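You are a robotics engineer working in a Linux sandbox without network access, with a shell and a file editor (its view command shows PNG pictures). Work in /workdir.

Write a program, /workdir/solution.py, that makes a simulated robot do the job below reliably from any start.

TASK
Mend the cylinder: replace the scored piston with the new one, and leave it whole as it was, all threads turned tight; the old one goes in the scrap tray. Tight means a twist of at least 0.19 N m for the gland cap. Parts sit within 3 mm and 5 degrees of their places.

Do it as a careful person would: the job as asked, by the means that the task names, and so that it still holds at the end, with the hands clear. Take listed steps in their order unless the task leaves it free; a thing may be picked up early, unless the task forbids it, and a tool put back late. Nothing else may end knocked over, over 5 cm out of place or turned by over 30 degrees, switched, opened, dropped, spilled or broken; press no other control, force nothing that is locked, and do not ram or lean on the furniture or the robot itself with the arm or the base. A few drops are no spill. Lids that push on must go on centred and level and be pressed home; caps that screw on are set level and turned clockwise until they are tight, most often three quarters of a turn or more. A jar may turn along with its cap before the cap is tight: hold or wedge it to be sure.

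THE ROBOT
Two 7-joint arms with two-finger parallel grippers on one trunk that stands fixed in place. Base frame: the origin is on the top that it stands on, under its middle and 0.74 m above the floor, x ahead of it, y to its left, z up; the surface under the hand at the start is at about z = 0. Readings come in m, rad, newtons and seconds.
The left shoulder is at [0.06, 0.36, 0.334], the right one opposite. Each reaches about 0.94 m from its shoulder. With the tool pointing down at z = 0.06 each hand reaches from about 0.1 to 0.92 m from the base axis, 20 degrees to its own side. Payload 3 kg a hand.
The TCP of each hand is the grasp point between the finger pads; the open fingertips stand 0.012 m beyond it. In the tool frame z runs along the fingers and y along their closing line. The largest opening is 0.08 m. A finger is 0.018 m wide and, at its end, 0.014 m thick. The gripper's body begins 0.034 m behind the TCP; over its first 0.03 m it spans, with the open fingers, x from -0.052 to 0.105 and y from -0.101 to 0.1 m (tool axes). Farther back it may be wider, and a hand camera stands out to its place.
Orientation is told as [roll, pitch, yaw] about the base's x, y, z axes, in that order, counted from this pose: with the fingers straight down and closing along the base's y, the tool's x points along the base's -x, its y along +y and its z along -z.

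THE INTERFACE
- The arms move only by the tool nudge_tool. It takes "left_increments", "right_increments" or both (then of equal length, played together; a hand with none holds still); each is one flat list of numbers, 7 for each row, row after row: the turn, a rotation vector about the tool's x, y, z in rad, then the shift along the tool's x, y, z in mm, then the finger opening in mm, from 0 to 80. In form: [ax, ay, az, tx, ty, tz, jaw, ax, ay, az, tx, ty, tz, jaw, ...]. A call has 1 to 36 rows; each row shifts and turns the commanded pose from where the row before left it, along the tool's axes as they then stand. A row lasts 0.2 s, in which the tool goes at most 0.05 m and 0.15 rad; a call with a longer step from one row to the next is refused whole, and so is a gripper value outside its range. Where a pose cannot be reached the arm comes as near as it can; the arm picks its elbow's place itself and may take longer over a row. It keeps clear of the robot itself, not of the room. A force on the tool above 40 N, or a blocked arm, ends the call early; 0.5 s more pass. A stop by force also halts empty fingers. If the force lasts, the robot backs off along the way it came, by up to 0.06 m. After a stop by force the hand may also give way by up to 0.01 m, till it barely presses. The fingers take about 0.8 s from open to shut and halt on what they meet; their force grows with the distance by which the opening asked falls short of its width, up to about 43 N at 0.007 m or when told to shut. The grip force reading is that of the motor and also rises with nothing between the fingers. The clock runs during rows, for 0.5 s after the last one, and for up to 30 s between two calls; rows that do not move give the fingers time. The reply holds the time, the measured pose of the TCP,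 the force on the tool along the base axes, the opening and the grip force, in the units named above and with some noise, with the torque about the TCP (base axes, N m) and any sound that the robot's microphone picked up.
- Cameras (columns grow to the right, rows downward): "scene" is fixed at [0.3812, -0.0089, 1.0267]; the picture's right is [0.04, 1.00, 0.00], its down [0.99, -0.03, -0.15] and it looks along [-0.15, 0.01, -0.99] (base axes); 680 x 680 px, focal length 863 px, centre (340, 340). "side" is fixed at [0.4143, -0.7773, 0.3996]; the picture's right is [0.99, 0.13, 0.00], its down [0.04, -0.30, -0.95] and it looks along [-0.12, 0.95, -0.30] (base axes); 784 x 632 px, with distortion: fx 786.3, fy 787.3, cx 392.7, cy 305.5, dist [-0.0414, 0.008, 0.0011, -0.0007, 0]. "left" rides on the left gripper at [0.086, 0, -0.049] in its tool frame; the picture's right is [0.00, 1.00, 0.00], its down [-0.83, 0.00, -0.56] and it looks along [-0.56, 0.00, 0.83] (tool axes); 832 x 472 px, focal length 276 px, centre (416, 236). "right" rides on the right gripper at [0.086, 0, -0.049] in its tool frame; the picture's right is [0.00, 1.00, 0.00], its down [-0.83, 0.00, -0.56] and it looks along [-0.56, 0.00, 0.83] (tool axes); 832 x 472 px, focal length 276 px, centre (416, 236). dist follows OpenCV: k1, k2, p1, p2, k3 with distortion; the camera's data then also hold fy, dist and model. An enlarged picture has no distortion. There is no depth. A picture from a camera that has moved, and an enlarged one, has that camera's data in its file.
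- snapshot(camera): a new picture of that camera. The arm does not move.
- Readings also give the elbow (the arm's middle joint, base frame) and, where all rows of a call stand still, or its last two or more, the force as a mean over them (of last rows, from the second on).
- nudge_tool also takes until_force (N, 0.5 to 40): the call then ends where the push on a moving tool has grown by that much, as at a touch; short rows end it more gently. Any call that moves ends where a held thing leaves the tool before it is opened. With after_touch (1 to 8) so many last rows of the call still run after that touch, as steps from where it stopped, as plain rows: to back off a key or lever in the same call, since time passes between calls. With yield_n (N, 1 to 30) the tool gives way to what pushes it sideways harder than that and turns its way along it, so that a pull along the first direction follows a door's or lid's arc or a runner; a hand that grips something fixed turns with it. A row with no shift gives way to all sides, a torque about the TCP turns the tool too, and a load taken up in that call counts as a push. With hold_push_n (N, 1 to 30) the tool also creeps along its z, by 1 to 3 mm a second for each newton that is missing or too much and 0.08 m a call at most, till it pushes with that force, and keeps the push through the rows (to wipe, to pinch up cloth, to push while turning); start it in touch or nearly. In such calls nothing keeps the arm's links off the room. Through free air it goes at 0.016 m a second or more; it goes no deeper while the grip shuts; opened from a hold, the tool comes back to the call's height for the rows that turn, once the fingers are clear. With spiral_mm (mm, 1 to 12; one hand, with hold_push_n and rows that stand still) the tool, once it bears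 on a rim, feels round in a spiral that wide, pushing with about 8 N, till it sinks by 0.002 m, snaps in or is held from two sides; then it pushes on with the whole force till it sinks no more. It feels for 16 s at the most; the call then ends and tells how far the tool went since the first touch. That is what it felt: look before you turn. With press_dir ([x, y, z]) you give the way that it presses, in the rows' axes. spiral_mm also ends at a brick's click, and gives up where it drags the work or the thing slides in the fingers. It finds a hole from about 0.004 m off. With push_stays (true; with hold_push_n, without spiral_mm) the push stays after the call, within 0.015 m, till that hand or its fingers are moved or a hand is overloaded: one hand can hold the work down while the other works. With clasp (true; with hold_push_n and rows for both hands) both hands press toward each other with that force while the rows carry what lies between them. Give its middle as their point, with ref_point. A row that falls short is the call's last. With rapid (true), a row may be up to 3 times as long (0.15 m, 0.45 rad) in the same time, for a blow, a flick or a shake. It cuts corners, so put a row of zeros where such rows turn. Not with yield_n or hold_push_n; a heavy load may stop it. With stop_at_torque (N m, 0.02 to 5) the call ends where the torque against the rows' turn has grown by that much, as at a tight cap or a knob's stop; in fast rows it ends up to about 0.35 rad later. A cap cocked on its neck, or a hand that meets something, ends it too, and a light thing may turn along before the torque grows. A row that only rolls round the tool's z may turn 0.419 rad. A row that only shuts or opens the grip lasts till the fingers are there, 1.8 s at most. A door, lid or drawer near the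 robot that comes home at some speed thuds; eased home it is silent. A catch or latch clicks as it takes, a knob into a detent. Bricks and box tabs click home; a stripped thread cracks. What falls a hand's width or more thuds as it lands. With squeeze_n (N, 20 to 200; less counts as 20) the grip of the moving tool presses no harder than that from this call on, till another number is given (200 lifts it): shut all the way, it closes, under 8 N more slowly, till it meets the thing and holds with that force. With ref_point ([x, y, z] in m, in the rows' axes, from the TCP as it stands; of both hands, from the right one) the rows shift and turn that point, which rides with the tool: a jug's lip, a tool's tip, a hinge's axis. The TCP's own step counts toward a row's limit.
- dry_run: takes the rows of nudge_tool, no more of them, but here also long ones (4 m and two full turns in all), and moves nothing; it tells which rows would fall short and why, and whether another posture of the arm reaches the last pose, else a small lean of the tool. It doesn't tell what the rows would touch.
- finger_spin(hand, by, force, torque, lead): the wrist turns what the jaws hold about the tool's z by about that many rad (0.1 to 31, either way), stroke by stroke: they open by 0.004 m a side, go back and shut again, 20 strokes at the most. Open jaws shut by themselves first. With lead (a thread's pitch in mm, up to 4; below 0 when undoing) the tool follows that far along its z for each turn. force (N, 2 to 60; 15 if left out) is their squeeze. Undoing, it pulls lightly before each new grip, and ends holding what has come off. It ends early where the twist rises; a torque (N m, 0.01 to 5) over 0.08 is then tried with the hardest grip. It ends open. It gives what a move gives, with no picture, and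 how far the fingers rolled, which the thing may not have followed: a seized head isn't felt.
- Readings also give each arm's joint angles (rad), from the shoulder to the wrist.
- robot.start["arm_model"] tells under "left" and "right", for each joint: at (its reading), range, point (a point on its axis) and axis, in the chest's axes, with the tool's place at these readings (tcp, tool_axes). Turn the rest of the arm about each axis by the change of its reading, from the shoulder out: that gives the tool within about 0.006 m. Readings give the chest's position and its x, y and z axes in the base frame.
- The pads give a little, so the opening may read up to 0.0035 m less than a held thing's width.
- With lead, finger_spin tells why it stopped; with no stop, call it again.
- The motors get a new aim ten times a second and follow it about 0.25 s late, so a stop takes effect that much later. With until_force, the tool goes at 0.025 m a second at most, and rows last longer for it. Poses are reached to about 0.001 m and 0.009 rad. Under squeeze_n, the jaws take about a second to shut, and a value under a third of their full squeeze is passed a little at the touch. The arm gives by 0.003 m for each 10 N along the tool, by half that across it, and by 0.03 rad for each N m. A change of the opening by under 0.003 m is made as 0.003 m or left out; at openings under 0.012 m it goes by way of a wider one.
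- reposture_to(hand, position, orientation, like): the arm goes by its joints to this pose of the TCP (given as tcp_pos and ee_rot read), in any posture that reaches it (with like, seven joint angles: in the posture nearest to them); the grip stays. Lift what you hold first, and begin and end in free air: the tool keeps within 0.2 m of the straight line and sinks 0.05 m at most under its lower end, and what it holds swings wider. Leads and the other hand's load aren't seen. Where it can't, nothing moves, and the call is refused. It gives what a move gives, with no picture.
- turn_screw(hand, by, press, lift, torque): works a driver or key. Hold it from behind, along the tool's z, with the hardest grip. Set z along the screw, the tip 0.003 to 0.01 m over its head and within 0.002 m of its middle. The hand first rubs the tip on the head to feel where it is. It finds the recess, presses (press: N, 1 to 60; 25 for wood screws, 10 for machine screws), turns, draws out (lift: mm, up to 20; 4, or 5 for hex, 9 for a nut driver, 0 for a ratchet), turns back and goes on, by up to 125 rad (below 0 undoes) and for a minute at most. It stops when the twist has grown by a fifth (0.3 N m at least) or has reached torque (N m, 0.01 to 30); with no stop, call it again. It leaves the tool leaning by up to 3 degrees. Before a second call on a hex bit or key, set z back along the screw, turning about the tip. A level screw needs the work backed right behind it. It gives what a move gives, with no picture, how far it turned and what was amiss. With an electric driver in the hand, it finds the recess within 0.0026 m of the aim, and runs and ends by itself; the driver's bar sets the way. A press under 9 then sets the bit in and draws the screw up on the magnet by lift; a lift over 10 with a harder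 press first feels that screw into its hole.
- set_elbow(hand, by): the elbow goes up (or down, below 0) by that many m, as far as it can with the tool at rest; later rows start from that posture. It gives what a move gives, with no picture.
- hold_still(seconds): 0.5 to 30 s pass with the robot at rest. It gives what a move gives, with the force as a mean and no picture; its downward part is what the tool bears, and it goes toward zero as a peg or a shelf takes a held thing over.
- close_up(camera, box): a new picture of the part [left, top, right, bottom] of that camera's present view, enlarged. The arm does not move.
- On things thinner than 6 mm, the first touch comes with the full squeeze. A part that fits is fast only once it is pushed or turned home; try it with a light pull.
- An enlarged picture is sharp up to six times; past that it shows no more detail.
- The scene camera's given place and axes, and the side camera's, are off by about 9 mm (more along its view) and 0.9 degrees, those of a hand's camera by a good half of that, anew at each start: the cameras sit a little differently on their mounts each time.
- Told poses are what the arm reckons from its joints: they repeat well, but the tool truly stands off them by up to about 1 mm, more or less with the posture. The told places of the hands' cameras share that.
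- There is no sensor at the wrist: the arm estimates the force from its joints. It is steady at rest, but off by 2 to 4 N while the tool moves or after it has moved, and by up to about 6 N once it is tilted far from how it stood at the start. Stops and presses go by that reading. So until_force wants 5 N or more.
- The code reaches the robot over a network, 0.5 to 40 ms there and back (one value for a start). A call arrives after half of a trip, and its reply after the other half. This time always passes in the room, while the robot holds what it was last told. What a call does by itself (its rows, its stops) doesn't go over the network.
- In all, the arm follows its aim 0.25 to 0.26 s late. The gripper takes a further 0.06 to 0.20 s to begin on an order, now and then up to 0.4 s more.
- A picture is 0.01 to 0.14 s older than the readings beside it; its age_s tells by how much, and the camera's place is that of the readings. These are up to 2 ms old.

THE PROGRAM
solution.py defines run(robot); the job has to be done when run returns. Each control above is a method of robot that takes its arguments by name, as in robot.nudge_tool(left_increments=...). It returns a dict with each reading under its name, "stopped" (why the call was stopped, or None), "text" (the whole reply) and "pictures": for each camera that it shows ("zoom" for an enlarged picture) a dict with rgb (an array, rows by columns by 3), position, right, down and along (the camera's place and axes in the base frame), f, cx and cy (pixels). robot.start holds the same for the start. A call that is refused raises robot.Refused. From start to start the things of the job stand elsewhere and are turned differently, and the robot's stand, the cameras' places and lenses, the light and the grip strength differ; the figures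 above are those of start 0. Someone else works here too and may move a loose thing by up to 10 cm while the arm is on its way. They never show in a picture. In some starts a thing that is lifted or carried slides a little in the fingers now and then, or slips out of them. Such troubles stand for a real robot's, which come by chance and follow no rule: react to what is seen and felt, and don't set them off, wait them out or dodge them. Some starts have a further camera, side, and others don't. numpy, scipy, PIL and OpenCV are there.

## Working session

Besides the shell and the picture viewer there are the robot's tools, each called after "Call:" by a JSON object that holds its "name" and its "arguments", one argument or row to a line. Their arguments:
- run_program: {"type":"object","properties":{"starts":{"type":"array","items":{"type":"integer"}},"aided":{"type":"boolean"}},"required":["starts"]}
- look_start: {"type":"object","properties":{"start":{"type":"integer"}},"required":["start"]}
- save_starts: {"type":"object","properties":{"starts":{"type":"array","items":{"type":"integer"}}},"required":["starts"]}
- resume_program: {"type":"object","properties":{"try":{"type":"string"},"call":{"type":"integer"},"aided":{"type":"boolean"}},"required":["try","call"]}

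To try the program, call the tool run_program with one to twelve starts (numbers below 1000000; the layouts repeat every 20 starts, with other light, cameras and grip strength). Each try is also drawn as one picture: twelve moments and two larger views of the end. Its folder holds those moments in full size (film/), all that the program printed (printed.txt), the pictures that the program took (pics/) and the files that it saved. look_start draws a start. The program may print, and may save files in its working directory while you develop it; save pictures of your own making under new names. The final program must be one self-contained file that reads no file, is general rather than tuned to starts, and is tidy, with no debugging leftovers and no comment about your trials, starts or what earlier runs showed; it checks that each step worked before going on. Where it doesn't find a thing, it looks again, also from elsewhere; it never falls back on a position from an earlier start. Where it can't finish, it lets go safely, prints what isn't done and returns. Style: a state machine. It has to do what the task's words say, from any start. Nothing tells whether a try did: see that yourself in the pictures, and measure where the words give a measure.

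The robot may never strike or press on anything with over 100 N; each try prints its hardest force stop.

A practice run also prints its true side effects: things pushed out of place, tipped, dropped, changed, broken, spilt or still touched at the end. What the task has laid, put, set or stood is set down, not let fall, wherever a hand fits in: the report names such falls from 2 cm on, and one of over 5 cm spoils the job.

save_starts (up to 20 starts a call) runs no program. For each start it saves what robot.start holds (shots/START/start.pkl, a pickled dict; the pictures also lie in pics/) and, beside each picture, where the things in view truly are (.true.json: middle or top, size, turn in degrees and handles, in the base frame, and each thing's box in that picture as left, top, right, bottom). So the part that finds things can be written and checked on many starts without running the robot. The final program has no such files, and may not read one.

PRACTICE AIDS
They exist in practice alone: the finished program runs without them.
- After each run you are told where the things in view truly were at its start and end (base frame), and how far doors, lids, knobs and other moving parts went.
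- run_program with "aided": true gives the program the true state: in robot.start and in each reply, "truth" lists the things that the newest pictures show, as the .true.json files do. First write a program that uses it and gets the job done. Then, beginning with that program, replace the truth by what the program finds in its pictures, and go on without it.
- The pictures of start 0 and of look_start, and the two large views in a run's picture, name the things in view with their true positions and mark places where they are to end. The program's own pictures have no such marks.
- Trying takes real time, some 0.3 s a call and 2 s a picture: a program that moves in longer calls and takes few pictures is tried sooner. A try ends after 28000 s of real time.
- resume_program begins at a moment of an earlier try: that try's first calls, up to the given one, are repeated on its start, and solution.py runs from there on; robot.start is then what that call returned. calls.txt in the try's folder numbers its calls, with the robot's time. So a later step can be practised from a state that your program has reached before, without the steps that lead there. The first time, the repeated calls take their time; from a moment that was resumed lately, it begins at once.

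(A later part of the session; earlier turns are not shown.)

```bash
cd /workdir; sed -n 860,1160p solution.py
```

```text
        return at(self.fixture.middle, z)

    def in_bore(self):
        return Place(self.on_axis(BORE_FLOOR))

    def inside(self, part):
        """Whether a piston is taken to be in the bore."""
        return part in self.places and self.places[part].foot[2] == BORE_FLOOR

    def perched(self):
        """Whether the cap is off its thread, yet hangs on the rod or lies on the barrel."""
        cap = self.places.get(CAP)
        return bool(cap) and not self.capped and apart(cap.point(Part.MIDDLE), self.fixture.middle) < 0.035

    # ------------------------------------------------------------ states

    def prepare(self):
        """Take the right arm out of the way."""
        idle = self.idle_hand
        idle.queue, idle.aim = [], idle.pose
        idle.to(idle.aim.height(max(idle.aim.pos[2], 0.34)), PARKED).go()
        self.parked = True
        self.hand.to(self.hand.aim.height(max(self.hand.aim.pos[2], 0.34)))
        return State.ASSESS

    def assess(self):
        """Look the table over, from other places too till every part is accounted for, and choose the next step."""
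        finders = {CAP: self.find_cap, OLD: self.find_old, NEW: self.find_new}
        self.unfound = {part: Search(part) for part in finders}
        for pose in self.viewpoints():
            self.travel(pose)
            view = self.camera.look()
            self.tray = Tray.find(view) or self.tray
            if self.hold:
                return State.SCRAP if self.hold.part is OLD else State.PUT_DOWN
            if pose is OVERVIEW:
                self.leaflet = Leaflet.find(view) or self.leaflet
            if not self.calibrated and self.find_cylinder(view):
                return State.MEASURE
            if self.calibrated and self.tray:
                self.unfound = {part: search for part, search in self.unfound.items() if not finders[part](view)}
            if not self.unfound:
                break
        return self.next_step()

    def measure(self):
        """See the cap from two opposite sides, which gives both the cylinder's axis and the camera's mount."""
        low, _ = self.hover_over_cylinder()
        for yaw in (low + np.pi, low):
            self.hand.roll(yaw).wait().go()
            view, cap = self.cap_on_cylinder(self.camera.look())
            if cap.score < GOOD_MATCH:
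                raise Trouble("the cap does not look as it should")
            self.sightings.append((view, cap.point(Part.MIDDLE)))
        mount, middle, worst = calibrate(self.sightings, CAP_HOME + Part.MIDDLE)
        if worst > 5:
            raise Trouble("the views of the cap disagree")
        self.camera.mount, self.fixture.middle = mount, at(middle, 0)
        self.height_error, self.calibrated = self.inspect_cap().foot[2] - CAP_HOME, True
        return State.ASSESS

    def unscrew(self):
        """Undo the cap stroke by stroke, till a light pull lifts it."""
        hand, self.tight = self.hand, False
        low, high = self.hover_over_cylinder()
        foot = self.inspect_cap().foot[2]
        for _ in range(MOST_STROKES):
            self.grip_cap(foot, low)
            rise = np.clip(CAP_HOME + THREAD * LEAD - foot, 0, (high - low) * LEAD)
            hand.roll(high, rise).go(free=False)
            foot, turned = foot + rise, hand.aim
            if rise < (high - low) * LEAD and not hand.feel(turned.pos + 0.008 * UP, 10):
                self.lift(Hold.of(CAP, CAP.grips[0], Place(self.on_axis(foot)), turned))
                return State.PUT_DOWN
        raise Trouble("the cap does not come off")

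    def take(self):
        """Pick up the wanted part, after a close look at it."""
        hand, part, place = self.hand, self.wanted, self.places[self.wanted]
        option = self.choose(self.grips_on(part, place), part)
        pose, grip = option.pose, option.grip
        hand.open(WIDE_OPEN)
        self.travel(pose.shifted(0.052 * UP))
        if not self.inside(part):
            pose, place = self.home_in(part, place, pose)
            self.places[part] = place
            if self.crowding(pose, grip, self.obstacles(part)) == np.inf:
                self.failed.append(pose)
                return State.TAKE
        hand.open(grip.jaw).go()
        if hand.feel(pose.pos):
            if hand.aim.pos[2] > pose.pos[2] + 0.006:
                raise Trouble(f"the fingers met something on their way to the {part.name}")
            pose = hand.aim.shifted(0.001 * UP)
            hand.to(pose)
        hand.shut().go(free=False, squeeze_n=200)
        if not hand.grips(grip.width):
            raise Trouble(f"the fingers missed the {part.name}")
        self.lift(Hold.of(part, grip, place, pose))
        if part is OLD:
            return State.SCRAP
        stood = place.upright and place.foot[2] < 0.008
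        if not stood or grip is not part.grips[0] or abs(pose.pitch) > 0.4:
            return State.PUT_DOWN
        return State.INSERT if part is NEW else State.SEAT

    def put_down(self):
        """Stand the held part on a free spot of the table, or else lay it there so that the next grip can."""
        hold, part = self.hold, self.hold.part
        obstacles, options = self.obstacles(part), []
        for spot in (np.array([x, y, 0]) for x in np.arange(0.18, 0.47, 0.04) for y in np.arange(-0.4, 0.41, 0.04)):
            room = apart(obstacles, spot).min()
            if room < 0.055 or self.tray.spans(spot) or self.from_shoulders(spot) < 0.25:
                continue
            cost = 10 * apart(spot, self.fixture.middle) + 20 * max(0, 0.09 - room) + self.cramping(spot)
            for option, stands in self.ways_onto(spot, cost):
                place = hold.place_at(option.pose)
                rightings = [self.pose_for(place, part.grips[0], yaw, RIGHTING_PITCH)
                             for yaw in self.yaws(spot, place.heading, 2 * np.pi)]
                options += [option] if stands else [replace(option, then=pose) for pose in rightings]
        self.set_down(options, MAT, 0.04)
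        return State.ASSESS

    def scrap(self):
        """Set the scored piston down in the tray."""
        spots = [self.tray.point(a, b, Tray.FLOOR) for a in (0, -0.03, 0.03) for b in (0, -0.018, 0.018)]
        self.set_down([option for spot in spots for option, _ in
                       self.ways_onto(spot, 20 * apart(spot, self.tray.middle) + self.cramping(spot))], RED, 0.032)
        self.scrapped = True
        return State.ASSESS

    def insert(self):
        """Lower the new piston down to the floor of the bore."""
        self.mate(BORE_FLOOR, surely_home=0.005, surely_in=0.03)
        self.places[NEW], self.fitted = self.in_bore(), True
        return State.ASSESS

    def seat(self):
        """Lower the cap over the rod onto the start of its thread."""
        self.mate(CAP_HOME + THREAD * LEAD, surely_home=0.002, surely_in=0.019)
        return State.TIGHTEN

    def tighten(self):
        """Screw the cap down, the last stretch slowly, till it bears the twist and is back at its height."""
        hand = self.hand
        low, high = self.hover_over_cylinder()
        cap = self.inspect_cap()
        if cap.foot[2] > CAP_HOME + THREAD * LEAD + 0.0025 or apart(cap.foot, self.fixture.middle) > 0.0025:
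            print("The cap does not sit on its thread.")
            return State.UNSCREW
        to_go, squeeze = np.clip((cap.foot[2] - CAP_HOME) / LEAD, 0, THREAD), TIGHT_SQUEEZE
        for _ in range(MOST_STROKES):
            self.grip_cap(CAP_HOME + to_go * LEAD, high, squeeze)
            quick = np.clip(to_go - 2.0, 0, high - low)
            met = (hand.screw(high - quick, -quick * LEAD, ROW_ROLL, STOP_TWIST)
                   or hand.screw(low, -min(high - quick - low, to_go - quick) * LEAD, 0.1, STOP_TWIST))
            to_go = max(0.0, to_go - (high - hand.aim.yaw))
            twist = self.twist_borne() if met or to_go == 0 else 0.0
            if twist >= TIGHT_TWIST:
                break
            if twist > TIGHT_TWIST / 2:
                squeeze += 5
        else:
            raise Trouble("the cap does not come tight")
        hand.to(hand.aim.height(ABOVE_ALL + 0.012)).wait().go()
        if self.inspect_cap().foot[2] > CAP_HOME + 0.002:
            print("The cap is stuck short of its place.")
            return State.UNSCREW
        self.tight = True
        return State.ASSESS

    def recover(self):
        """Keep what is still safely held, let go of anything else, and rise clear."""
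        hand = self.hand
        self.failed += [self.chosen] if self.chosen else []
        self.chosen, hand.queue = None, []
        hand.wait().play()
        hand.aim = hand.pose
        if self.hold and not hand.grips(self.hold.grip.width):
            self.hold = None
        if not self.hold and hand.jaw == 0 and hand.read("opening") > 0.005:
            hand.open(min(WIDE_OPEN, hand.read("opening") + 0.012))
        self.rise()
        return State.ASSESS if self.parked else State.PREPARE

    def release(self):
        """Lower what cannot be carried away till it rests on something, and let go of it."""
        hand = self.hand
        hand.queue, hand.aim = [], hand.pose
        with suppress(Trouble):
            hand.feel(at(hand.aim.pos, 0.01))
        hand.aim = hand.pose
        self.failed.append(hand.aim)
        self.let_go()
        return State.ASSESS

    def untangle(self):
        """Free an arm that has got stuck aloft, by going back to the overview in its first posture."""
        self.hand.reposture(OVERVIEW)
        return State.ASSESS

    def give_up(self):
        """Let go safely and say what is left to do."""
        for step in (self.recover, self.put_down, self.recover, self.release):
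            try:
                if self.hold or step == self.recover:
                    step()
            except (Trouble, self.robot.Refused) as trouble:
                print(f"While stopping: {trouble}")
        left = [text for done, text in ((self.scrapped, "the scored piston is not in the scrap tray"),
                                        (self.fitted, "the new piston is not in the cylinder"),
                                        (self.tight, "the cap has not been put back and tightened")) if not done]
        print(f"Not finished: {'; '.join(left) or 'the last check was not passed'}.")

    # ------------------------------------------------------------ looking

    def viewpoints(self):
        """The overview, then other poses in reach, which shift a little with every trouble."""
        yield OVERVIEW
        shift = 0.04 * heading(2.4 * self.troubles) * bool(self.troubles)
        yield from filter(self.hand.reaches, (pose.shifted(shift) for pose in SIDE_VIEWS))

    def next_step(self):
        """The step that is due. A scored piston that has fallen out of sight or reach does not hold up the others."""
        if not (self.calibrated and self.tray):
            raise Trouble(f"the {'scrap tray' if self.calibrated else 'cylinder'} is nowhere to be seen")
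        if self.capped and not self.fitted:
            self.insist_on(NEW)
            return State.UNSCREW
        if self.capped and not self.tight:
            return State.TIGHTEN
        self.insist_on(CAP)
        due = [part for part, done in ((OLD, self.scrapped), (NEW, self.fitted), (CAP, self.capped)) if not done]
        if self.perched():
            due = [CAP]
        if not due:
            return State.DONE
        lost = OLD in self.unfound and self.unfound[OLD].in_vain
        hemmed_in = self.blocked is OLD and not self.inside(OLD)
        self.wanted = due[1] if due[0] is OLD and (lost or hemmed_in) and len(due) > 1 else due[0]
        if self.wanted is NEW and NEW not in self.places:
            print("The new piston is not on the table: feeling for it in the bore.")
            self.places[NEW] = self.in_bore()
        else:
            self.insist_on(self.wanted)
        return State.TAKE

    def insist_on(self, part):
        """Make do with a fair match for a part that was not clearly seen."""
        if part in self.unfound:
            if self.unfound[part].in_vain:
                raise Trouble(f"the {part.name} is nowhere to be seen")
            self.places[part] = self.unfound[part].best

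    def find_cylinder(self, view):
        """Look for the cylinder by its cap and its plate; returns whether it was found."""
        for close, pixel in self.close_looks(view, CAP):
            guess = fit([close], CAP_ON_ROD, seen_at(close, pixel, CAP_HOME + Part.MIDDLE), sideways())
            cap = fit([close], CAP_ON_ROD, guess, anyways(close, guess.foot))
            plate = Fixture.find(view, near=guess.foot)
            if plate and cap.score > GOOD_MATCH and abs(cap.foot[2] - CAP_HOME) < 0.04:
                self.fixture, self.sightings = Fixture(at(cap.foot, 0), plate.along), [(close, cap.point(Part.MIDDLE))]
                return True
        return False

    def find_cap(self, view):
        _, cap = self.cap_on_cylinder(view)
        on_thread = apart(cap.foot, self.fixture.middle) < 0.01 and cap.foot[2] < Fixture.RIM
        self.capped = on_thread and cap.score > GOOD_MATCH
        return self.capped or self.spot(view, CAP)

    def find_old(self, view):
        """The scored piston is in the bore if the cap has not left the cylinder or its red tip shows there."""
        if (self.capped or self.perched()) and not self.fitted:
            return True
        in_bore = self.in_bore()
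        tip = fit([self.camera.zoom(view, in_bore.point(OLD.length), 0.055)], OLD_TIP, in_bore, sideways(0.001))
        if tip.score > GOOD_MATCH and apart(tip.foot, in_bore.foot) < 0.005:
            self.places[OLD], self.scrapped = in_bore, False
        elif self.tray.holds(view, OLD):
            self.scrapped = True
        elif self.spot(view, OLD):
            self.scrapped = False
        else:
            return False
        return True

    def find_new(self, view):
        return self.fitted or self.spot(view, NEW)

    def close_looks(self, view, part):
        """Enlarged views of the blobs that may be a part, each with the blob's pixel.

        The robot's own fingers and bases are left out, and so are the likenesses printed on the leaflet.
        """
        blobs = view.blobs(part.colour, part.radius)
        spots = view.on_level(blobs, part.radius)
        likely = (spots[:, 0] > 0.03) & (spots[:, 0] < 0.66) & (np.abs(spots[:, 1]) < 0.55)
        likely &= self.from_shoulders(spots) > 0.11
        for points in finger_outlines(self.hand.pose) + ([self.leaflet.points()] if self.leaflet else []):
            likely &= ~view.covered(blobs, points)
```

```bash
cd /workdir; sed -n 1160,1430p solution.py
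```

```text
            likely &= ~view.covered(blobs, points)
        for spot in spots[likely][:5]:
            close = self.camera.zoom(view, spot, 0.02 + part.length)
            yield close, close.project(spot)

    def spot(self, view, part):
        """Look for a loose part; returns whether its place is now known well enough to grip it.

        One view will do if it stands on the table. It takes two if it rests any other way, or where a grip has failed.
        """
        looks, search = [], self.unfound[part]
        for close, pixel in self.close_looks(view, part):
            place = part.fit_level(close, seen_at(close, pixel, Part.MIDDLE))
            doubtful = (self.fixture.spans(place.foot) or self.tray.spans(place.foot)
                        or any(apart(pose.pos, place.foot) < 0.01 for pose in self.failed))
            if not doubtful and part.worth(close, place, wariness=1) > part.sure:
                self.places[part] = place
                return True
            looks.append((close, pixel))
        search.add(looks)
        if search.best.score > GOOD_MATCH:
            self.places[part] = search.best
        return search.best.score > GOOD_MATCH

    def cap_on_cylinder(self, view):
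        """An enlarged view of the cylinder's top, and the best match for the cap there."""
        close = self.camera.zoom(view, self.on_axis(CAP_HOME + 0.02), 0.055)
        offsets = np.linspace(-1, 1, 7) * (0.006 if self.calibrated else 0.018)
        guesses = (Place(self.on_axis(CAP_HOME + 0.003) + [x, y, 0]) for x, y in product(offsets, offsets))
        guess = max(guesses, key=lambda guess: match(close, CAP_ON_ROD, guess))
        return close, fit([close], CAP_ON_ROD, guess, anyways(close, guess.foot))

    def inspect_cap(self):
        """The cap as seen from above the rod, its height corrected by how high it looked when it was found."""
        _, cap = self.cap_on_cylinder(self.camera.look())
        if cap.score < GOOD_MATCH or apart(cap.foot, self.fixture.middle) > 0.01:
            raise Trouble("the cap is not on the cylinder")
        return replace(cap, foot=cap.foot - self.height_error * UP)

    def home_in(self, part, place, pose):
        """Hover over a part till it is seen to be where the hand expects it; returns the grip's pose and the place."""
        first = place
        for _ in range(5):
            close = self.camera.zoom(self.camera.look(), place.point(part.length / 2), 0.03 + part.length / 2)
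            seen = part.fit_level(close, place)
            if seen.score < FAIR_MATCH or apart(seen.foot, first.foot) > 0.012:
                raise Trouble(f"the {part.name} is not where it was")
            swing = wrap(seen.heading - place.heading) * place.tilted
            goal = seen.foot + turn(swing * UP) @ (pose.pos - place.foot)
            shift, pose, place = apart(goal, pose.pos), Pose.pitched(goal, pose.yaw + swing, pose.pitch), seen
            self.hand.to(pose.height(self.hand.aim.pos[2])).wait().go()
            if shift < 0.002:
                return pose, place
        raise Trouble(f"the {part.name} does not stay still")

    # ------------------------------------------------------------ planning

    def obstacles(self, apart_from):
        """Points on the fixture, the tray, the leaflet and the other parts, save a rod that the cap hangs on."""
        others = [part for part in self.places if part is not apart_from and not (self.perched() and self.inside(part))]
        return np.vstack([thing.points() for thing in (self.fixture, self.tray, self.leaflet) if thing]
                         + [part.points(self.places[part]) for part in others])

    def from_shoulders(self, point):
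        return np.minimum(apart(point, self.hand.shoulder), apart(point, self.idle_hand.shoulder))

    def cramping(self, spot):
        """The cost of working close to the robot."""
        return 40 * max(0, 0.32 - self.from_shoulders(spot))

    def yaws(self, point, first=0.0, step=np.pi / 8):
        """The yaws `first` plus so many steps that the wrist allows at a point."""
        low, high = self.hand.yaw_range(point)
        return first + step * np.arange(np.ceil((low - first) / step), (high - first) / step)

    @staticmethod
    def pose_for(place, grip, yaw, pitch, shallow=0.0):
        """The pose for a grip, raised by `shallow` or as far as the table asks."""
        pose = Pose.pitched(place.point(grip.height) + grip.aside * UP, yaw, pitch)
        return pose.shifted(UP * max(shallow, 0.0025 - heights_of(grip.boxes, pose)[0]))

    def grip_yaws(self, place, grip):
        """The yaws for a grip, each with how far it is out of square to a fallen part."""
        point, square = place.point(grip.height), place.heading + np.pi / 2 * bool(grip.aside)
        if not place.tilted:
            return [(yaw, 0.0) for yaw in self.yaws(point)]
        skews = {grip.skew * part for part in SKEWS}
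        return [(yaw, abs(skew)) for skew in skews for yaw in self.yaws(point, square + skew, np.pi)]

    def grips_on(self, part, place):
        """The options for gripping a part. Best is the grip with which an upright hand can hold it upright."""
        own, options = part.points(place), []
        for grip in part.grips:
            if grip.aside and abs(place.axis[2]) > 0.4:
                continue
            shallows = (0,) if place.upright or grip.aside else (0, 0.004, 0.007)
            for (yaw, skew), pitch, shallow in product(self.grip_yaws(place, grip), GRIP_PITCHES, shallows):
                pose = self.pose_for(place, grip, yaw, pitch, shallow)
                room = clearances(hand_boxes(grip.jaw, grip.jaw), pose, own)
                if not clears_table(grip, pose) or room[FINGERS].min() < 0.001 or room[BODY].min() < 0.004:
                    continue
                if part is OLD or grip is not part.grips[0]:
                    cost = 2 * abs(pitch) + (12 if part is not OLD else 0.3 * part.grips.index(grip))
                else:
                    ways = Hold.of(part, grip, place, pose).ways_down()
                    cost = abs(pitch) + (ways[0][0] if ways else np.inf)
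                options.append(Option(cost + 100 * shallow + 8 * skew + 2 * bool(grip.aside), pose, grip))
        return options

    def ways_onto(self, spot, cost):
        """The options for setting the held part down on a spot, each with whether it then stands."""
        return [(Option(cost + extra, self.hold.pose_on(spot, yaw, pitch), self.hold.grip), stands)
                for extra, pitch, stands in self.hold.ways_down() for yaw in self.yaws(spot)]

    def crowding(self, pose, grip, obstacles):
        """The cost of how near the hand comes to things; it has no end if that is too near.

        Fingers that are yet to shut must have nothing but the part between them.
        """
        if not clears_table(grip, pose):
            return np.inf
        room = clearances(grip.boxes if self.hold else hand_boxes(0, grip.jaw), pose, obstacles)
        if room[FINGERS].min() < 0.001 or room[BODY].min() < 0.003:
            return np.inf
        return 60 * max(0, 0.025 - room[BODY].min()) + 60 * max(0, 0.006 - room[FINGERS].min())

    def choose(self, options, part):
        """The cheapest option that leaves the hand room and is in reach."""
        def near(pose, others):
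            return sum(other.gap(pose)[0] < 0.045 and other.gap(pose)[1] < 0.17 for other in others)

        obstacles, refused = self.obstacles(part), []
        for option in options:
            option.cost += 0.1 * abs(option.pose.yaw - self.hand.aim.yaw) + 1.5 * near(option.pose, self.failed)
            option.cost += self.crowding(option.pose, option.grip, obstacles)
            if option.then and option.cost < np.inf:
                option.cost += self.crowding(option.then, part.grips[0], obstacles)
        for option in sorted(options, key=lambda option: option.cost):
            if option.cost == np.inf or len(refused) > 150:
                break
            if not near(option.pose, refused):
                later = (option.then.height(ABOVE_ALL + 0.08), option.then) if option.then else ()
                if self.hand.reaches(*self.route(option.pose), option.pose.height(ABOVE_ALL + 0.08), *later):
                    self.chosen, self.blocked = option.pose, None
                    return option
                refused.append(option.pose)
        self.blocked = part
        raise Trouble(f"the hand has no way to get there with the {part.name}")

    def safe_height(self, pose):
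        """The TCP height at which the hand and its load pass over the cylinder and the parts."""
        lowest = heights_of(OPEN_HAND, pose).min()
        if self.hold:
            lowest = min(lowest, self.hold.part.points(self.hold.place_at(pose))[:, 2].min())
        return ABOVE_ALL + pose.pos[2] - lowest

    def backed_off(self, pose):
        """The pose, moved out from the idle arm's shoulder if it is high enough for that and close to it."""
        away = at(pose.pos - self.idle_hand.shoulder, 0)
        aloft = pose.pos[2] > self.safe_height(pose) - 0.015
        return pose.shifted(unit(away) * max(0, 0.24 - np.linalg.norm(away)) * aloft)

    def route(self, goal):
        """Up, across and down; higher where the leaflet is in the way."""
        start, parts = self.backed_off(self.hand.aim), np.linspace(0, 1, 12)
        lowest = max(self.safe_height(start.toward(goal, part)) for part in parts)
        page = self.leaflet.points() if self.leaflet else np.full((1, 3), 9.0)
        for level in lowest + np.array([0, 0.05, 0.1, 0.15]):
            first, second = start.height(max(level, start.pos[2])), goal.height(max(level, goal.pos[2]))
            if all(clearances(OPEN_HAND, first.toward(second, part), page).min() > 0.01 for part in parts):
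                break
        return first, second, goal

    # ------------------------------------------------------------ moving

    def travel(self, goal):
        self.hand.to(*self.route(goal), shift=CARRY_SHIFT if self.hold else ROW_SHIFT).wait().go()
        if self.hold and not self.hand.grips(self.hold.grip.width):
            raise Trouble(f"the {self.hold.part.name} is no longer held")

    def rise(self):
        hand = self.hand
        hand.to(hand.aim.height(max(self.safe_height(hand.aim), hand.aim.pos[2])), shift=CARRY_SHIFT).go(slack=0.012)
        if not self.hold:
            hand.open(WIDE_OPEN)

    def lift(self, hold):
        self.hold, self.chosen = hold, None
        self.places.pop(hold.part, None)
        self.rise()

    def let_go(self):
        hand, hold, self.hold, self.chosen = self.hand, self.hold, None, None
        self.places[hold.part] = hold.place_at(hand.aim)
        hand.open(hold.grip.jaw).wait(2)
        self.rise()

    def set_down(self, options, colour, radius):
        """Set the held part down in the best way. If it is upright, its spot can be seen to show only `colour`."""
        hand, hold = self.hand, self.hold
        obstacles = KDTree(self.obstacles(hold.part))
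        options = [option for option in options
                   if obstacles.query(hold.part.points(hold.place_at(option.pose)))[0].min() > 0.008]
        pose = self.choose(options, hold.part).pose
        self.travel(pose.height(self.safe_height(pose)))
        place = hold.place_at(pose)
        if place.upright and abs(pose.pitch) < 0.2:
            around = np.vstack([tube_points(place.foot, UP, part * radius, 0, 0, 0.004) for part in (0.3, 0.65, 1)])
            if self.camera.look().share(colour, around) < 0.93:
                raise Trouble(f"the spot for the {hold.part.name} is not as expected")
        hand.to(pose.shifted(0.045 * UP)).go()
        if hand.feel(pose.pos - 0.008 * UP, 6) and hand.aim.pos[2] > pose.pos[2] + 0.026:
            raise Trouble(f"the {hold.part.name} met something on its way down")
        self.let_go()

    def mate(self, height, surely_home, surely_in):
        """Lower the held part along the cylinder's axis toward a height, feeling for the way where it catches.

        It may hang lower in the fingers than when it was taken, so the hand may stop short by `surely_in`.
        """
        hand, hold, spot = self.hand, self.hold, self.on_axis(height)
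        options = [Option(0, hold.pose_on(spot, yaw, hold.standing_pitch), hold.grip) for yaw in self.yaws(spot)]
        pose = self.choose(options, hold.part).pose
        self.travel(pose.height(self.safe_height(pose)))
        caught = np.inf
        for _ in range(4):
            if not hand.feel(at(hand.aim.pos, pose.pos[2] - 0.008), 8):
                raise Trouble(f"the {hold.part.name} met nothing")
            short = hand.aim.pos[2] - pose.pos[2]
            if short < surely_home or short > caught - 0.002 or not hand.grips(hold.grip.width):
                break
            caught = short
            hand.spiral(0.004)
        if short > surely_in or not hand.grips(hold.grip.width):
            raise Trouble(f"the {hold.part.name} does not go into its place")
        self.let_go()

    def hover_over_cylinder(self):
        """Bring the open hand upright over the rod; returns the range of yaws there."""
        hand = self.hand
        low, high = hand.yaw_range(self.fixture.middle)
        hand.open(WIDE_OPEN)
        self.travel(Pose(self.on_axis(ABOVE_ALL + 0.012), np.clip(hand.aim.yaw, low + 0.3, high - 0.3)))
        return hand.yaw_range()

    def grip_cap(self, foot, yaw, squeeze=200):
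        """Take a new grip on the cap on the cylinder, with its foot at this height."""
        hand, grip = self.hand, CAP.grips[0]
        pose = Pose(self.on_axis(foot + grip.height + 0.001), yaw)
        if hand.jaw == WIDE_OPEN:
            hand.roll(yaw).open(grip.jaw).go()
            if hand.feel(pose.pos):
                raise Trouble("the fingers met something on their way to the cap")
        else:
            hand.open(grip.width + 0.011).to(replace(pose, yaw=hand.aim.yaw)).roll(yaw).go(free=False)
        hand.shut().go(free=False, squeeze_n=squeeze)
        if not hand.grips(grip.width):
            raise Trouble("the fingers missed the cap")

    def twist_borne(self):
        """Turn the gripped cap a little further and let go; returns the twist that it bore."""
        hand = self.hand
        hand.roll(hand.aim.yaw - 0.28, angle=0.04).wait(3).go(free=False)
        loaded = hand.read("torque")[2]
        hand.open(CAP.grips[0].width + 0.011).wait(3).go(free=False)
        return loaded - hand.read("torque")[2]


def run(robot):
    Job(robot).run()
```

```bash
cd /workdir; cat dev/lg.sh; cat dev/chaos_perch.py; cat runs/027_start151/printed.txt | head -60; wc -l runs/027_start151/log.txt; ls runs/027_start151 | head -80
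```

```text
#!/bin/bash
# compact log: lg.sh run from to
grep -v "dry_run\|close_up\|snapshot" /workdir/runs/$1/log.txt | sed -e "s/; the commanded pose is now the measured one//; s/ (left hand)//; s/ q7 [-0-9.]*//; s/ Tz [-0-9.]*//; s/'//g; s/  */ /g" | sed -n "${2:-1},${3:-9999}p" | cut -c1-${4:-190}


SEED = 1
def CHAOS(job, spy):
    """leave parts perched on the cylinder, as a slip just over it may"""
    rng = np.random.default_rng([SEED] + [int(abs(x) * 1e4) for x in spy.start["left_tcp_pos"] + spy.start["right_tcp_pos"]])
    plan = {key for key, odds in dict(cap_off=0.7, old=0.6, new=0.6, cap_on=0.7).items() if rng.random() < odds}
    spy.log("chaos plan", plan)
    def perch(key):
        hand, hold = job.hand, job.hold
        plan.discard(key)
        cap = hold.part is CAP
        offset = heading(rng.uniform(0, 7)) * rng.choice([0.002, 0.004, 0.008, 0.013] if cap else [0.002, 0.004, 0.008])
        lean = heading(rng.uniform(0, 7))[:2] * rng.choice([0.05, 0.15, 0.25])
        pose = Pose(np.zeros(3), float(np.clip(hand.aim.yaw, *(np.array(hand.yaw_range(job.fixture.middle)) + [0.5, -0.5]))), lean)
        foot = hold.place_at(pose).foot
        top = job.on_axis(0.132 if cap else 0.105) + offset
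        pose = replace(pose, pos=top - foot)
        hand.to(pose.height(pose.pos[2] + 0.02), pose).wait().go()
        hand.feel(pose.pos - (0.045 if cap else 0.03) * UP, 5)
        hand.to(hand.aim.shifted(0.001 * UP)).open(hold.grip.jaw + 0.006).wait(3).to(hand.aim.shifted(0.06 * UP)).shut().wait(2).play()
        spy.log("   CHAOS perch", key, offset, lean); _trace.append("PERCH")
        raise Trouble("the held thing left the tool (injected)")
    lift, mate = job.lift, job.mate
    def lifted(hold):
        in_bore = job.inside(hold.part)
        lift(hold)
        if hold.part is CAP and spy.tag == "unscrew" and "cap_off" in plan: perch("cap_off")
        if hold.part is OLD and in_bore and "old" in plan: perch("old")
    def mating(*a, **k):
        key = "cap_on" if job.hold.part is CAP else "new"
        if key in plan:
            job.travel(Pose(job.on_axis(0.24), job.hand.aim.yaw * 0))
            perch(key)
        return mate(*a, **k)
    job.lift, job.mate = lifted, mating
UNSCREW: the held thing left the tool (injected)
ASSESS: the arm fell short
TAKE: the held thing left the tool (injected)
INSERT: the held thing left the tool (injected)
The new piston is not on the table: feeling for it in the bore.
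TAKE: the fingers met something on their way to the new piston
TAKE: the new piston is not where it was
TAKE: the new piston is not where it was
Done: the new piston is in, the cap is tight and the scored piston is in the scrap tray.
prep asse meas asse unsc PERCH reco asse take put_ asse unta asse take PERCH reco asse take scra asse take inse PERCH reco asse take reco asse take reco asse take reco asse take put_ asse take inse asse take seat tigh tw0.42 asse calls 376 t 713.9
1787 runs/027_start151/log.txt
calls.txt
film
film.png
log.txt
pics
printed.txt
solution.py
v003_assess.pkl
v004_assess.pkl
v007_measure.pkl
v008_measure.pkl
v010_measure.pkl
v011_measure.pkl
v012_measure.pkl
v013_measure.pkl
v015_assess.pkl
v016_assess.pkl
v017_assess.pkl
v019_unscrew.pkl
v020_unscrew.pkl
v041_assess.pkl
v042_assess.pkl
v043_assess.pkl
v044_assess.pkl
v045_assess.pkl
v046_assess.pkl
v047_assess.pkl
v048_assess.pkl
v049_assess.pkl
v052_assess.pkl
v053_assess.pkl
v054_assess.pkl
v057_take.pkl
v058_take.pkl
v060_take.pkl
v061_take.pkl
v077_assess.pkl
v078_assess.pkl
v079_assess.pkl
v080_assess.pkl
v081_assess.pkl
v093_assess.pkl
v094_assess.pkl
v095_assess.pkl
v096_assess.pkl
v097_assess.pkl
v098_assess.pkl
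v099_assess.pkl
v100_assess.pkl
v103_assess.pkl
v104_assess.pkl
v105_assess.pkl
v106_assess.pkl
v109_assess.pkl
v110_assess.pkl
v111_assess.pkl
v112_assess.pkl
v113_assess.pkl
v114_assess.pkl
v115_assess.pkl
v118_assess.pkl
v119_assess.pkl
v120_assess.pkl
v123_take.pkl
v124_take.pkl
v132_scrap.pkl
v137_assess.pkl
v138_assess.pkl
v139_assess.pkl
v140_assess.pkl
v141_assess.pkl
v144_take.pkl
v145_take.pkl
v157_assess.pkl
v158_assess.pkl
v159_assess.pkl
v160_assess.pkl
v161_assess.pkl
v162_assess.pkl
v163_assess.pkl
```

```bash
cd /workdir; cat dev/dbg.py dev/dbgrun.py; cat dev/tight.py
```

```text
import pickle
np.set_printoptions(precision=4, suppress=True, linewidth=200)
class Spy:
    """development wrapper: logs calls to log.txt, keeps pictures and truth"""
    def __init__(s, robot):
        s.r, s.start, s.Refused, s.n, s.seen, s.pics = robot, robot.start, robot.Refused, 0, {}, 0
        s.last = dict(robot.start); s.f = open("log.txt", "w"); s.tag = ""
    def log(s, *a): print(*a, file=s.f, flush=True)
    def truth(s, name):
        return s.seen[name][3]
    def watch(s, r):
        p = np.array(s.last["left_tcp_pos"]); R = Rotation.from_euler("xyz", s.last["left_ee_rot"]).as_matrix() @ FINGERS_DOWN
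        for t in r.get("truth", []):
            if "centre" not in t: continue
            w = np.array(t["centre"]); rel = R.T @ (w - p); o = s.seen.get(t["name"])
            if o is not None and ((np.linalg.norm(w - o[0]) > 0.003 and np.linalg.norm(rel - o[1]) > 0.003) or abs(t["tilt"] - o[2]) > 2):
                s.log("   !!!", t["name"], "world", o[0], "->", w, "rel", o[1].round(3), "->", rel.round(3), "tilt", t["tilt"], "yaw", t["yaw"])
            s.seen[t["name"]] = (w, rel, t["tilt"], t)
    def __getattr__(s, name):
        fn = getattr(s.r, name)
        def call(**kw):
            r = fn(**kw); s.n += 1; s.last.update(r)
            h = kw.get("hand") or ("right" if "right_increments" in kw and "left_increments" not in kw else "left")
            o = {k: (np.round(v, 2).tolist() if isinstance(v, list) else v) for k, v in kw.items() if "incr" not in k}
            if name in ("snapshot", "close_up"):
                cam = list(r["pictures"].values())[0]
                pickle.dump(dict(cam=cam, pos=s.last["left_tcp_pos"], rot=s.last["left_ee_rot"], opening=s.last["left_opening"], truth=r.get("truth"), tag=s.tag), open(f"v{s.n:03d}_{s.tag}.pkl", "wb"))
                s.log(s.n, name, o)
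            elif "t" in r:
                extra = [l for l in r["text"].split("\n") if not l.startswith(("left", "right", "chest", "t:", "stopped"))]
                s.log(s.n, h[0], name.replace("nudge_tool", ""), o or "", "t", r["t"], r[h+"_tcp_pos"], r[h+"_ee_rot"], "F", r[h+"_wrist_force"], "Tz", r[h+"_torque"][2], "op", r[h+"_opening"], r[h+"_gripper_force"], "q7", r[h+"_joint angles"][6],
                      (r["stopped"] or "").replace("the force on the tool changed by as much as was asked; the commanded pose now lies on the row's line, as far along as the tool got", "TOUCH"), extra or "")
            else: s.log(s.n, name, r["text"][:150])
            s.watch(r)
            return r
        return call


import time
_STATES = [s.name.lower() for s in State if s is not State.DONE]
_trace = []
CHAOS = None
def _traced(name):
    fn = getattr(Job, name)
    def call(self):
        self.robot.tag = name
        self.robot.log("==", name, "wanted", self.wanted and self.wanted.name, "cpu", round(time.process_time(), 1))
        _trace.append(name[:4])
        try:
            return fn(self)
        except Exception as e:
            self.robot.log("   XXX", repr(e)); raise
    setattr(Job, name, call)
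for _n in _STATES: _traced(_n)
_LOG = []
def _show(r):
    if isinstance(r, tuple): r = r[-1]
    if isinstance(r, Place): return f"foot {r.foot} axis {r.axis.round(2)} tilt {np.degrees(np.arccos(np.clip(r.axis[2], -1, 1))):.0f} score {r.score:.2f}"
    if isinstance(r, Option): return f"cost {r.cost:.2f} pos {r.pose.pos} yaw {r.pose.yaw:.2f} pitch {r.pose.pitch:.2f} grip {r.grip.height, r.grip.width} then {r.then and round(r.then.yaw, 2)}"
    return r
def _logged(cls, name):
    fn = getattr(cls, name)
    def call(self, *a, **k):
        r = fn(self, *a, **k)
        _LOG[0].log("   ", name, getattr(self, "name", ""), _show(r), f"centre {r.point(self.length / 2)}" if cls is Part else "")
        if name == "twist_borne": _trace.append(f"tw{r:.2f}")
        return r
    setattr(cls, name, call)
for _n in ("cap_on_cylinder", "choose", "twist_borne"): _logged(Job, _n)
for _n in ("fit_level", "fit_fallen", "fit_jointly"): _logged(Part, _n)
def run(robot):
    spy = Spy(robot); _LOG.append(spy)
    job = Job(spy)
    if CHAOS: CHAOS(job, spy)
    try:
        job.run()
    except Exception:
        import traceback
        print(traceback.format_exc()[-1200:])
    print(" ".join(_trace), "calls", spy.n, "t", spy.last.get("t"))
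import sys, glob, pickle, re
for d in sys.argv[1:]:
    fs = sorted(glob.glob(d + "/v*_tighten.pkl"))
    out = []
    for f in fs[1::2]:
        for t in pickle.load(open(f, "rb"))["truth"] or []:
            if t["name"] == "gland cap": out.append((t["yaw"], t["centre"][2]))
    print(d, out)
    L = open(d + "/log.txt").read().split("\n")
    for i, l in enumerate(L):
        if "twist_borne" in l:
            for m in L[i-3:i]:
                g = re.search(r"\] \[\S+ \S+ (\S+)\] F .* Tz (\S+) op (\S+) (\S+)", m)
                print("     ", m[:28], g and g.groups(), "STOP" if "torque grew" in m else "")
```

Call:
{"name": "run_program", "arguments": {
  "starts": [200,201,202,203,204,205,206,207,208,209,210,211]
}}

```text
start 200: the program ran to its end; ended at 236 s after 126 calls; force stops 0; side effects: none; picture: runs/028_start200/film.png
truly, at the start (base frame, m): new piston middle [0.381, -0.172, 0.047], turned 179.0 degrees; gland cap middle [0.285, 0.0, 0.087], turned -90.0 degrees; scored piston middle [0.285, 0.0, 0.073], turned -90.0 degrees; scrap tray top [0.32, 0.22, 0.004], turned -90.0 degrees; leaflet middle [0.601, -0.064, 0.133], turned -71.0 degrees; scrap tray middle [0.32, 0.22, 0.018], turned -90.0 degrees
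truly, at the end (base frame, m): new piston middle [0.285, 0.0, 0.073], turned 179.0 degrees; gland cap middle [0.285, 0.0, 0.087], turned -103.0 degrees; scored piston middle [0.339, 0.194, 0.051], turned -90.0 degrees; scrap tray top [0.32, 0.22, 0.004], turned -90.0 degrees; leaflet middle [0.601, -0.064, 0.133], turned -71.0 degrees; scrap tray middle [0.32, 0.22, 0.018], turned -90.0 degrees
Done: the new piston is in, the cap is tight and the scored piston is in the scrap tray.

start 201: the program ran to its end; ended at 357 s after 207 calls; force stops 0; side effects: none; picture: runs/028_start201/film.png
truly, at the start (base frame, m): new piston middle [0.256, -0.097, 0.047], turned 63.0 degrees; gland cap middle [0.335, 0.0, 0.087], turned -90.0 degrees; scored piston middle [0.335, 0.0, 0.073], turned -90.0 degrees; scrap tray top [0.37, 0.22, 0.004], turned -90.0 degrees; leaflet middle [0.623, -0.053, 0.133], turned -101.0 degrees; scrap tray middle [0.37, 0.22, 0.018], turned -90.0 degrees
truly, at the end (base frame, m): new piston middle [0.335, 0.0, 0.073], turned 63.0 degrees; gland cap middle [0.335, 0.0, 0.087], turned -134.0 degrees; scored piston middle [0.37, 0.22, 0.051], turned -89.0 degrees; scrap tray top [0.37, 0.22, 0.004], turned -90.0 degrees; leaflet middle [0.623, -0.053, 0.133], turned -101.0 degrees; scrap tray middle [0.37, 0.22, 0.018], turned -90.0 degrees
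TAKE: stopped in row 5 (left hand): the held thing left the tool; the commanded pose is now the measured one
Done: the new piston is in, the cap is tight and the scored piston is in the scrap tray.

start 202: the program ran to its end; ended at 287 s after 146 calls; force stops 0; side effects: none; picture: runs/028_start202/film.png
truly, at the start (base frame, m): new piston middle [0.226, -0.187, 0.047], turned -146.0 degrees; gland cap middle [0.285, 0.0, 0.087], turned -90.0 degrees; scored piston middle [0.285, 0.0, 0.073], turned -90.0 degrees; scrap tray top [0.32, 0.22, 0.004], turned -90.0 degrees; leaflet middle [0.557, -0.1, 0.133], turned -107.0 degrees; scrap tray middle [0.32, 0.22, 0.018], turned -90.0 degrees
truly, at the end (base frame, m): new piston middle [0.285, 0.0, 0.073], turned -145.0 degrees; gland cap middle [0.285, 0.0, 0.087], turned -71.0 degrees; scored piston middle [0.34, 0.222, 0.051], turned -90.0 degrees; scrap tray top [0.32, 0.22, 0.004], turned -90.0 degrees; leaflet middle [0.557, -0.1, 0.133], turned -107.0 degrees; scrap tray middle [0.32, 0.22, 0.018], turned -90.0 degrees
Done: the new piston is in, the cap is tight and the scored piston is in the scrap tray.

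start 203: the program ran to its end; ended at 225 s after 125 calls; force stops 0; side effects: none; picture: runs/028_start203/film.png
truly, at the start (base frame, m): new piston middle [0.276, -0.196, 0.047], turned 123.0 degrees; gland cap middle [0.335, -0.05, 0.087], turned -90.0 degrees; scored piston middle [0.335, -0.05, 0.073], turned -90.0 degrees; scrap tray top [0.37, 0.17, 0.004], turned -90.0 degrees; leaflet middle [0.594, -0.018, 0.133], turned -75.0 degrees; scrap tray middle [0.37, 0.17, 0.018], turned -90.0 degrees
truly, at the end (base frame, m): new piston middle [0.335, -0.05, 0.073], turned 123.0 degrees; gland cap middle [0.335, -0.05, 0.087], turned -63.0 degrees; scored piston middle [0.371, 0.173, 0.051], turned -90.0 degrees; scrap tray top [0.37, 0.17, 0.004], turned -90.0 degrees; leaflet middle [0.594, -0.018, 0.133], turned -75.0 degrees; scrap tray middle [0.37, 0.17, 0.018], turned -90.0 degrees
Done: the new piston is in, the cap is tight and the scored piston is in the scrap tray.

start 204: the program ran to its end; ended at 237 s after 162 calls; force stops 0; side effects: none; picture: runs/028_start204/film.png
truly, at the start (base frame, m): new piston middle [0.174, -0.254, 0.047], turned -82.0 degrees; gland cap middle [0.285, -0.1, 0.087], turned -90.0 degrees; scored piston middle [0.285, -0.1, 0.073], turned -90.0 degrees; scrap tray top [0.32, 0.12, 0.004], turned -90.0 degrees; leaflet middle [0.555, -0.104, 0.133], turned -77.0 degrees; scrap tray middle [0.32, 0.12, 0.018], turned -90.0 degrees
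truly, at the end (base frame, m): new piston middle [0.285, -0.1, 0.073], turned -81.0 degrees; gland cap middle [0.285, -0.1, 0.087], turned -80.0 degrees; scored piston middle [0.321, 0.123, 0.051], turned -90.0 degrees; scrap tray top [0.32, 0.12, 0.004], turned -90.0 degrees; leaflet middle [0.555, -0.104, 0.133], turned -77.0 degrees; scrap tray middle [0.32, 0.12, 0.018], turned -90.0 degrees
TAKE: stopped in row 5 (left hand): the held thing left the tool; the commanded pose is now the measured one
Done: the new piston is in, the cap is tight and the scored piston is in the scrap tray.

start 205: the program ran to its end; ended at 370 s after 216 calls; force stops 1, the hardest at 40 N; side effects: none; picture: runs/028_start205/film.png
truly, at the start (base frame, m): new piston middle [0.339, -0.274, 0.047], turned -86.0 degrees; gland cap middle [0.235, -0.1, 0.087], turned -90.0 degrees; scored piston middle [0.235, -0.1, 0.073], turned -90.0 degrees; scrap tray top [0.27, 0.12, 0.004], turned -90.0 degrees; leaflet middle [0.54, -0.179, 0.133], turned -99.0 degrees; scrap tray middle [0.27, 0.12, 0.018], turned -90.0 degrees
truly, at the end (base frame, m): new piston middle [0.235, -0.1, 0.073], turned -99.0 degrees; gland cap middle [0.235, -0.1, 0.087], turned -150.0 degrees; scored piston middle [0.27, 0.124, 0.051], turned -90.0 degrees; scrap tray top [0.27, 0.12, 0.004], turned -90.0 degrees; scrap tray middle [0.27, 0.12, 0.018], turned -90.0 degrees; leaflet middle [0.54, -0.179, 0.133], turned -99.0 degrees
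INSERT: stopped in row 27 (left hand): the held thing left the tool; the commanded pose is now the measured one
The new piston is not on the table: feeling for it in the bore.
TAKE: stopped in row 5 (left hand): the held thing left the tool; the commanded pose is now the measured one
Done: the new piston is in, the cap is tight and the scored piston is in the scrap tray.

start 206: the program ran to its end; ended at 259 s after 151 calls; force stops 0; side effects: none; picture: runs/028_start206/film.png
truly, at the start (base frame, m): new piston middle [0.286, -0.237, 0.047], turned -153.0 degrees; gland cap middle [0.285, 0.0, 0.087], turned -90.0 degrees; scored piston middle [0.285, 0.0, 0.073], turned -90.0 degrees; scrap tray top [0.32, 0.22, 0.004], turned -90.0 degrees; leaflet middle [0.6, 0.05, 0.133], turned -106.0 degrees; scrap tray middle [0.32, 0.22, 0.018], turned -90.0 degrees
truly, at the end (base frame, m): new piston middle [0.285, 0.0, 0.073], turned -153.0 degrees; gland cap middle [0.285, 0.0, 0.087], turned -73.0 degrees; scored piston middle [0.341, 0.22, 0.051], turned -92.0 degrees; scrap tray top [0.32, 0.22, 0.004], turned -90.0 degrees; leaflet middle [0.6, 0.05, 0.133], turned -106.0 degrees; scrap tray middle [0.32, 0.22, 0.018], turned -90.0 degrees
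TAKE: stopped in row 5 (left hand): the held thing left the tool; the commanded pose is now the measured one
Done: the new piston is in, the cap is tight and the scored piston is in the scrap tray.

start 207: the program ran to its end; ended at 219 s after 123 calls; force stops 0; side effects: none; picture: runs/028_start207/film.png
truly, at the start (base frame, m): new piston middle [0.313, -0.177, 0.047], turned 158.0 degrees; gland cap middle [0.335, -0.05, 0.087], turned -90.0 degrees; scored piston middle [0.335, -0.05, 0.073], turned -90.0 degrees; scrap tray top [0.37, 0.17, 0.004], turned -90.0 degrees; leaflet middle [0.644, 0.017, 0.133], turned -92.0 degrees; scrap tray middle [0.37, 0.17, 0.018], turned -90.0 degrees
truly, at the end (base frame, m): new piston middle [0.335, -0.05, 0.073], turned 158.0 degrees; gland cap middle [0.335, -0.05, 0.087], turned -66.0 degrees; scored piston middle [0.373, 0.174, 0.051], turned -90.0 degrees; scrap tray top [0.37, 0.17, 0.004], turned -90.0 degrees; scrap tray middle [0.37, 0.17, 0.018], turned -90.0 degrees; leaflet middle [0.644, 0.017, 0.133], turned -92.0 degrees
Done: the new piston is in, the cap is tight and the scored piston is in the scrap tray.

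start 208: the program ran to its end; ended at 240 s after 129 calls; force stops 0; side effects: none; picture: runs/028_start208/film.png
truly, at the start (base frame, m): new piston middle [0.373, -0.07, 0.047], turned 2.0 degrees; gland cap middle [0.285, 0.05, 0.087], turned -90.0 degrees; scored piston middle [0.285, 0.05, 0.073], turned -90.0 degrees; scrap tray top [0.32, 0.27, 0.004], turned -90.0 degrees; leaflet middle [0.556, 0.114, 0.133], turned -90.0 degrees; scrap tray middle [0.32, 0.27, 0.018], turned -90.0 degrees
truly, at the end (base frame, m): new piston middle [0.285, 0.05, 0.073], turned 5.0 degrees; gland cap middle [0.285, 0.05, 0.087], turned -40.0 degrees; scored piston middle [0.339, 0.24, 0.051], turned -90.0 degrees; scrap tray top [0.32, 0.27, 0.004], turned -90.0 degrees; leaflet middle [0.556, 0.114, 0.133], turned -90.0 degrees
Done: the new piston is in, the cap is tight and the scored piston is in the scrap tray.

start 209: the program ran to its end; ended at 453 s after 275 calls; force stops 0; side effects: none; picture: runs/028_start209/film.png
truly, at the start (base frame, m): new piston middle [0.363, -0.161, 0.047], turned 96.0 degrees; gland cap middle [0.335, -0.05, 0.087], turned -90.0 degrees; scored piston middle [0.335, -0.05, 0.073], turned -90.0 degrees; scrap tray top [0.37, 0.17, 0.004], turned -90.0 degrees; leaflet middle [0.593, -0.168, 0.133], turned -93.0 degrees; scrap tray middle [0.37, 0.17, 0.018], turned -90.0 degrees
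truly, at the end (base frame, m): new piston middle [0.335, -0.05, 0.073], turned 35.0 degrees; gland cap middle [0.335, -0.05, 0.087], turned -44.0 degrees; scored piston middle [0.372, 0.174, 0.051], turned -91.0 degrees; scrap tray top [0.37, 0.17, 0.004], turned -90.0 degrees; scrap tray middle [0.37, 0.17, 0.018], turned -90.0 degrees; leaflet middle [0.593, -0.168, 0.133], turned -93.0 degrees
TAKE: stopped in row 4 (left hand): the held thing left the tool; the commanded pose is now the measured one
TAKE: stopped in row 4 (left hand): the held thing left the tool; the commanded pose is now the measured one
TAKE: stopped in row 4 (left hand): the held thing left the tool; the commanded pose is now the measured one
INSERT: stopped in row 1 (left hand): the held thing left the tool; the commanded pose is now the measured one
Done: the new piston is in, the cap is tight and the scored piston is in the scrap tray.

start 210: the program ran to its end; ended at 228 s after 129 calls; force stops 0; side effects: none; picture: runs/028_start210/film.png
truly, at the start (base frame, m): new piston middle [0.415, -0.124, 0.047], turned 164.0 degrees; gland cap middle [0.335, -0.05, 0.087], turned -90.0 degrees; scored piston middle [0.335, -0.05, 0.073], turned -90.0 degrees; scrap tray top [0.37, 0.17, 0.004], turned -90.0 degrees; leaflet middle [0.594, 0.007, 0.133], turned -83.0 degrees; scrap tray middle [0.37, 0.17, 0.018], turned -90.0 degrees
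truly, at the end (base frame, m): new piston middle [0.335, -0.05, 0.073], turned 164.0 degrees; gland cap middle [0.335, -0.05, 0.087], turned -68.0 degrees; scored piston middle [0.373, 0.173, 0.051], turned -90.0 degrees; scrap tray top [0.37, 0.17, 0.004], turned -90.0 degrees; leaflet middle [0.594, 0.007, 0.133], turned -83.0 degrees; scrap tray middle [0.37, 0.17, 0.018], turned -90.0 degrees
Done: the new piston is in, the cap is tight and the scored piston is in the scrap tray.

start 211: the program ran to its end; ended at 223 s after 123 calls; force stops 0; side effects: none; picture: runs/028_start211/film.png
truly, at the start (base frame, m): new piston middle [0.379, -0.256, 0.047], turned -132.0 degrees; gland cap middle [0.285, -0.1, 0.087], turned -90.0 degrees; scored piston middle [0.285, -0.1, 0.073], turned -90.0 degrees; scrap tray top [0.32, 0.12, 0.004], turned -90.0 degrees; leaflet middle [0.576, -0.061, 0.133], turned -103.0 degrees; scrap tray middle [0.32, 0.12, 0.018], turned -90.0 degrees
truly, at the end (base frame, m): new piston middle [0.285, -0.1, 0.073], turned -131.0 degrees; gland cap middle [0.285, -0.1, 0.087], turned -81.0 degrees; scored piston middle [0.321, 0.122, 0.051], turned -90.0 degrees; scrap tray top [0.32, 0.12, 0.004], turned -90.0 degrees; scrap tray middle [0.32, 0.12, 0.018], turned -90.0 degrees; leaflet middle [0.576, -0.061, 0.133], turned -103.0 degrees
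Done: the new piston is in, the cap is tight and the scored piston is in the scrap tray.
```

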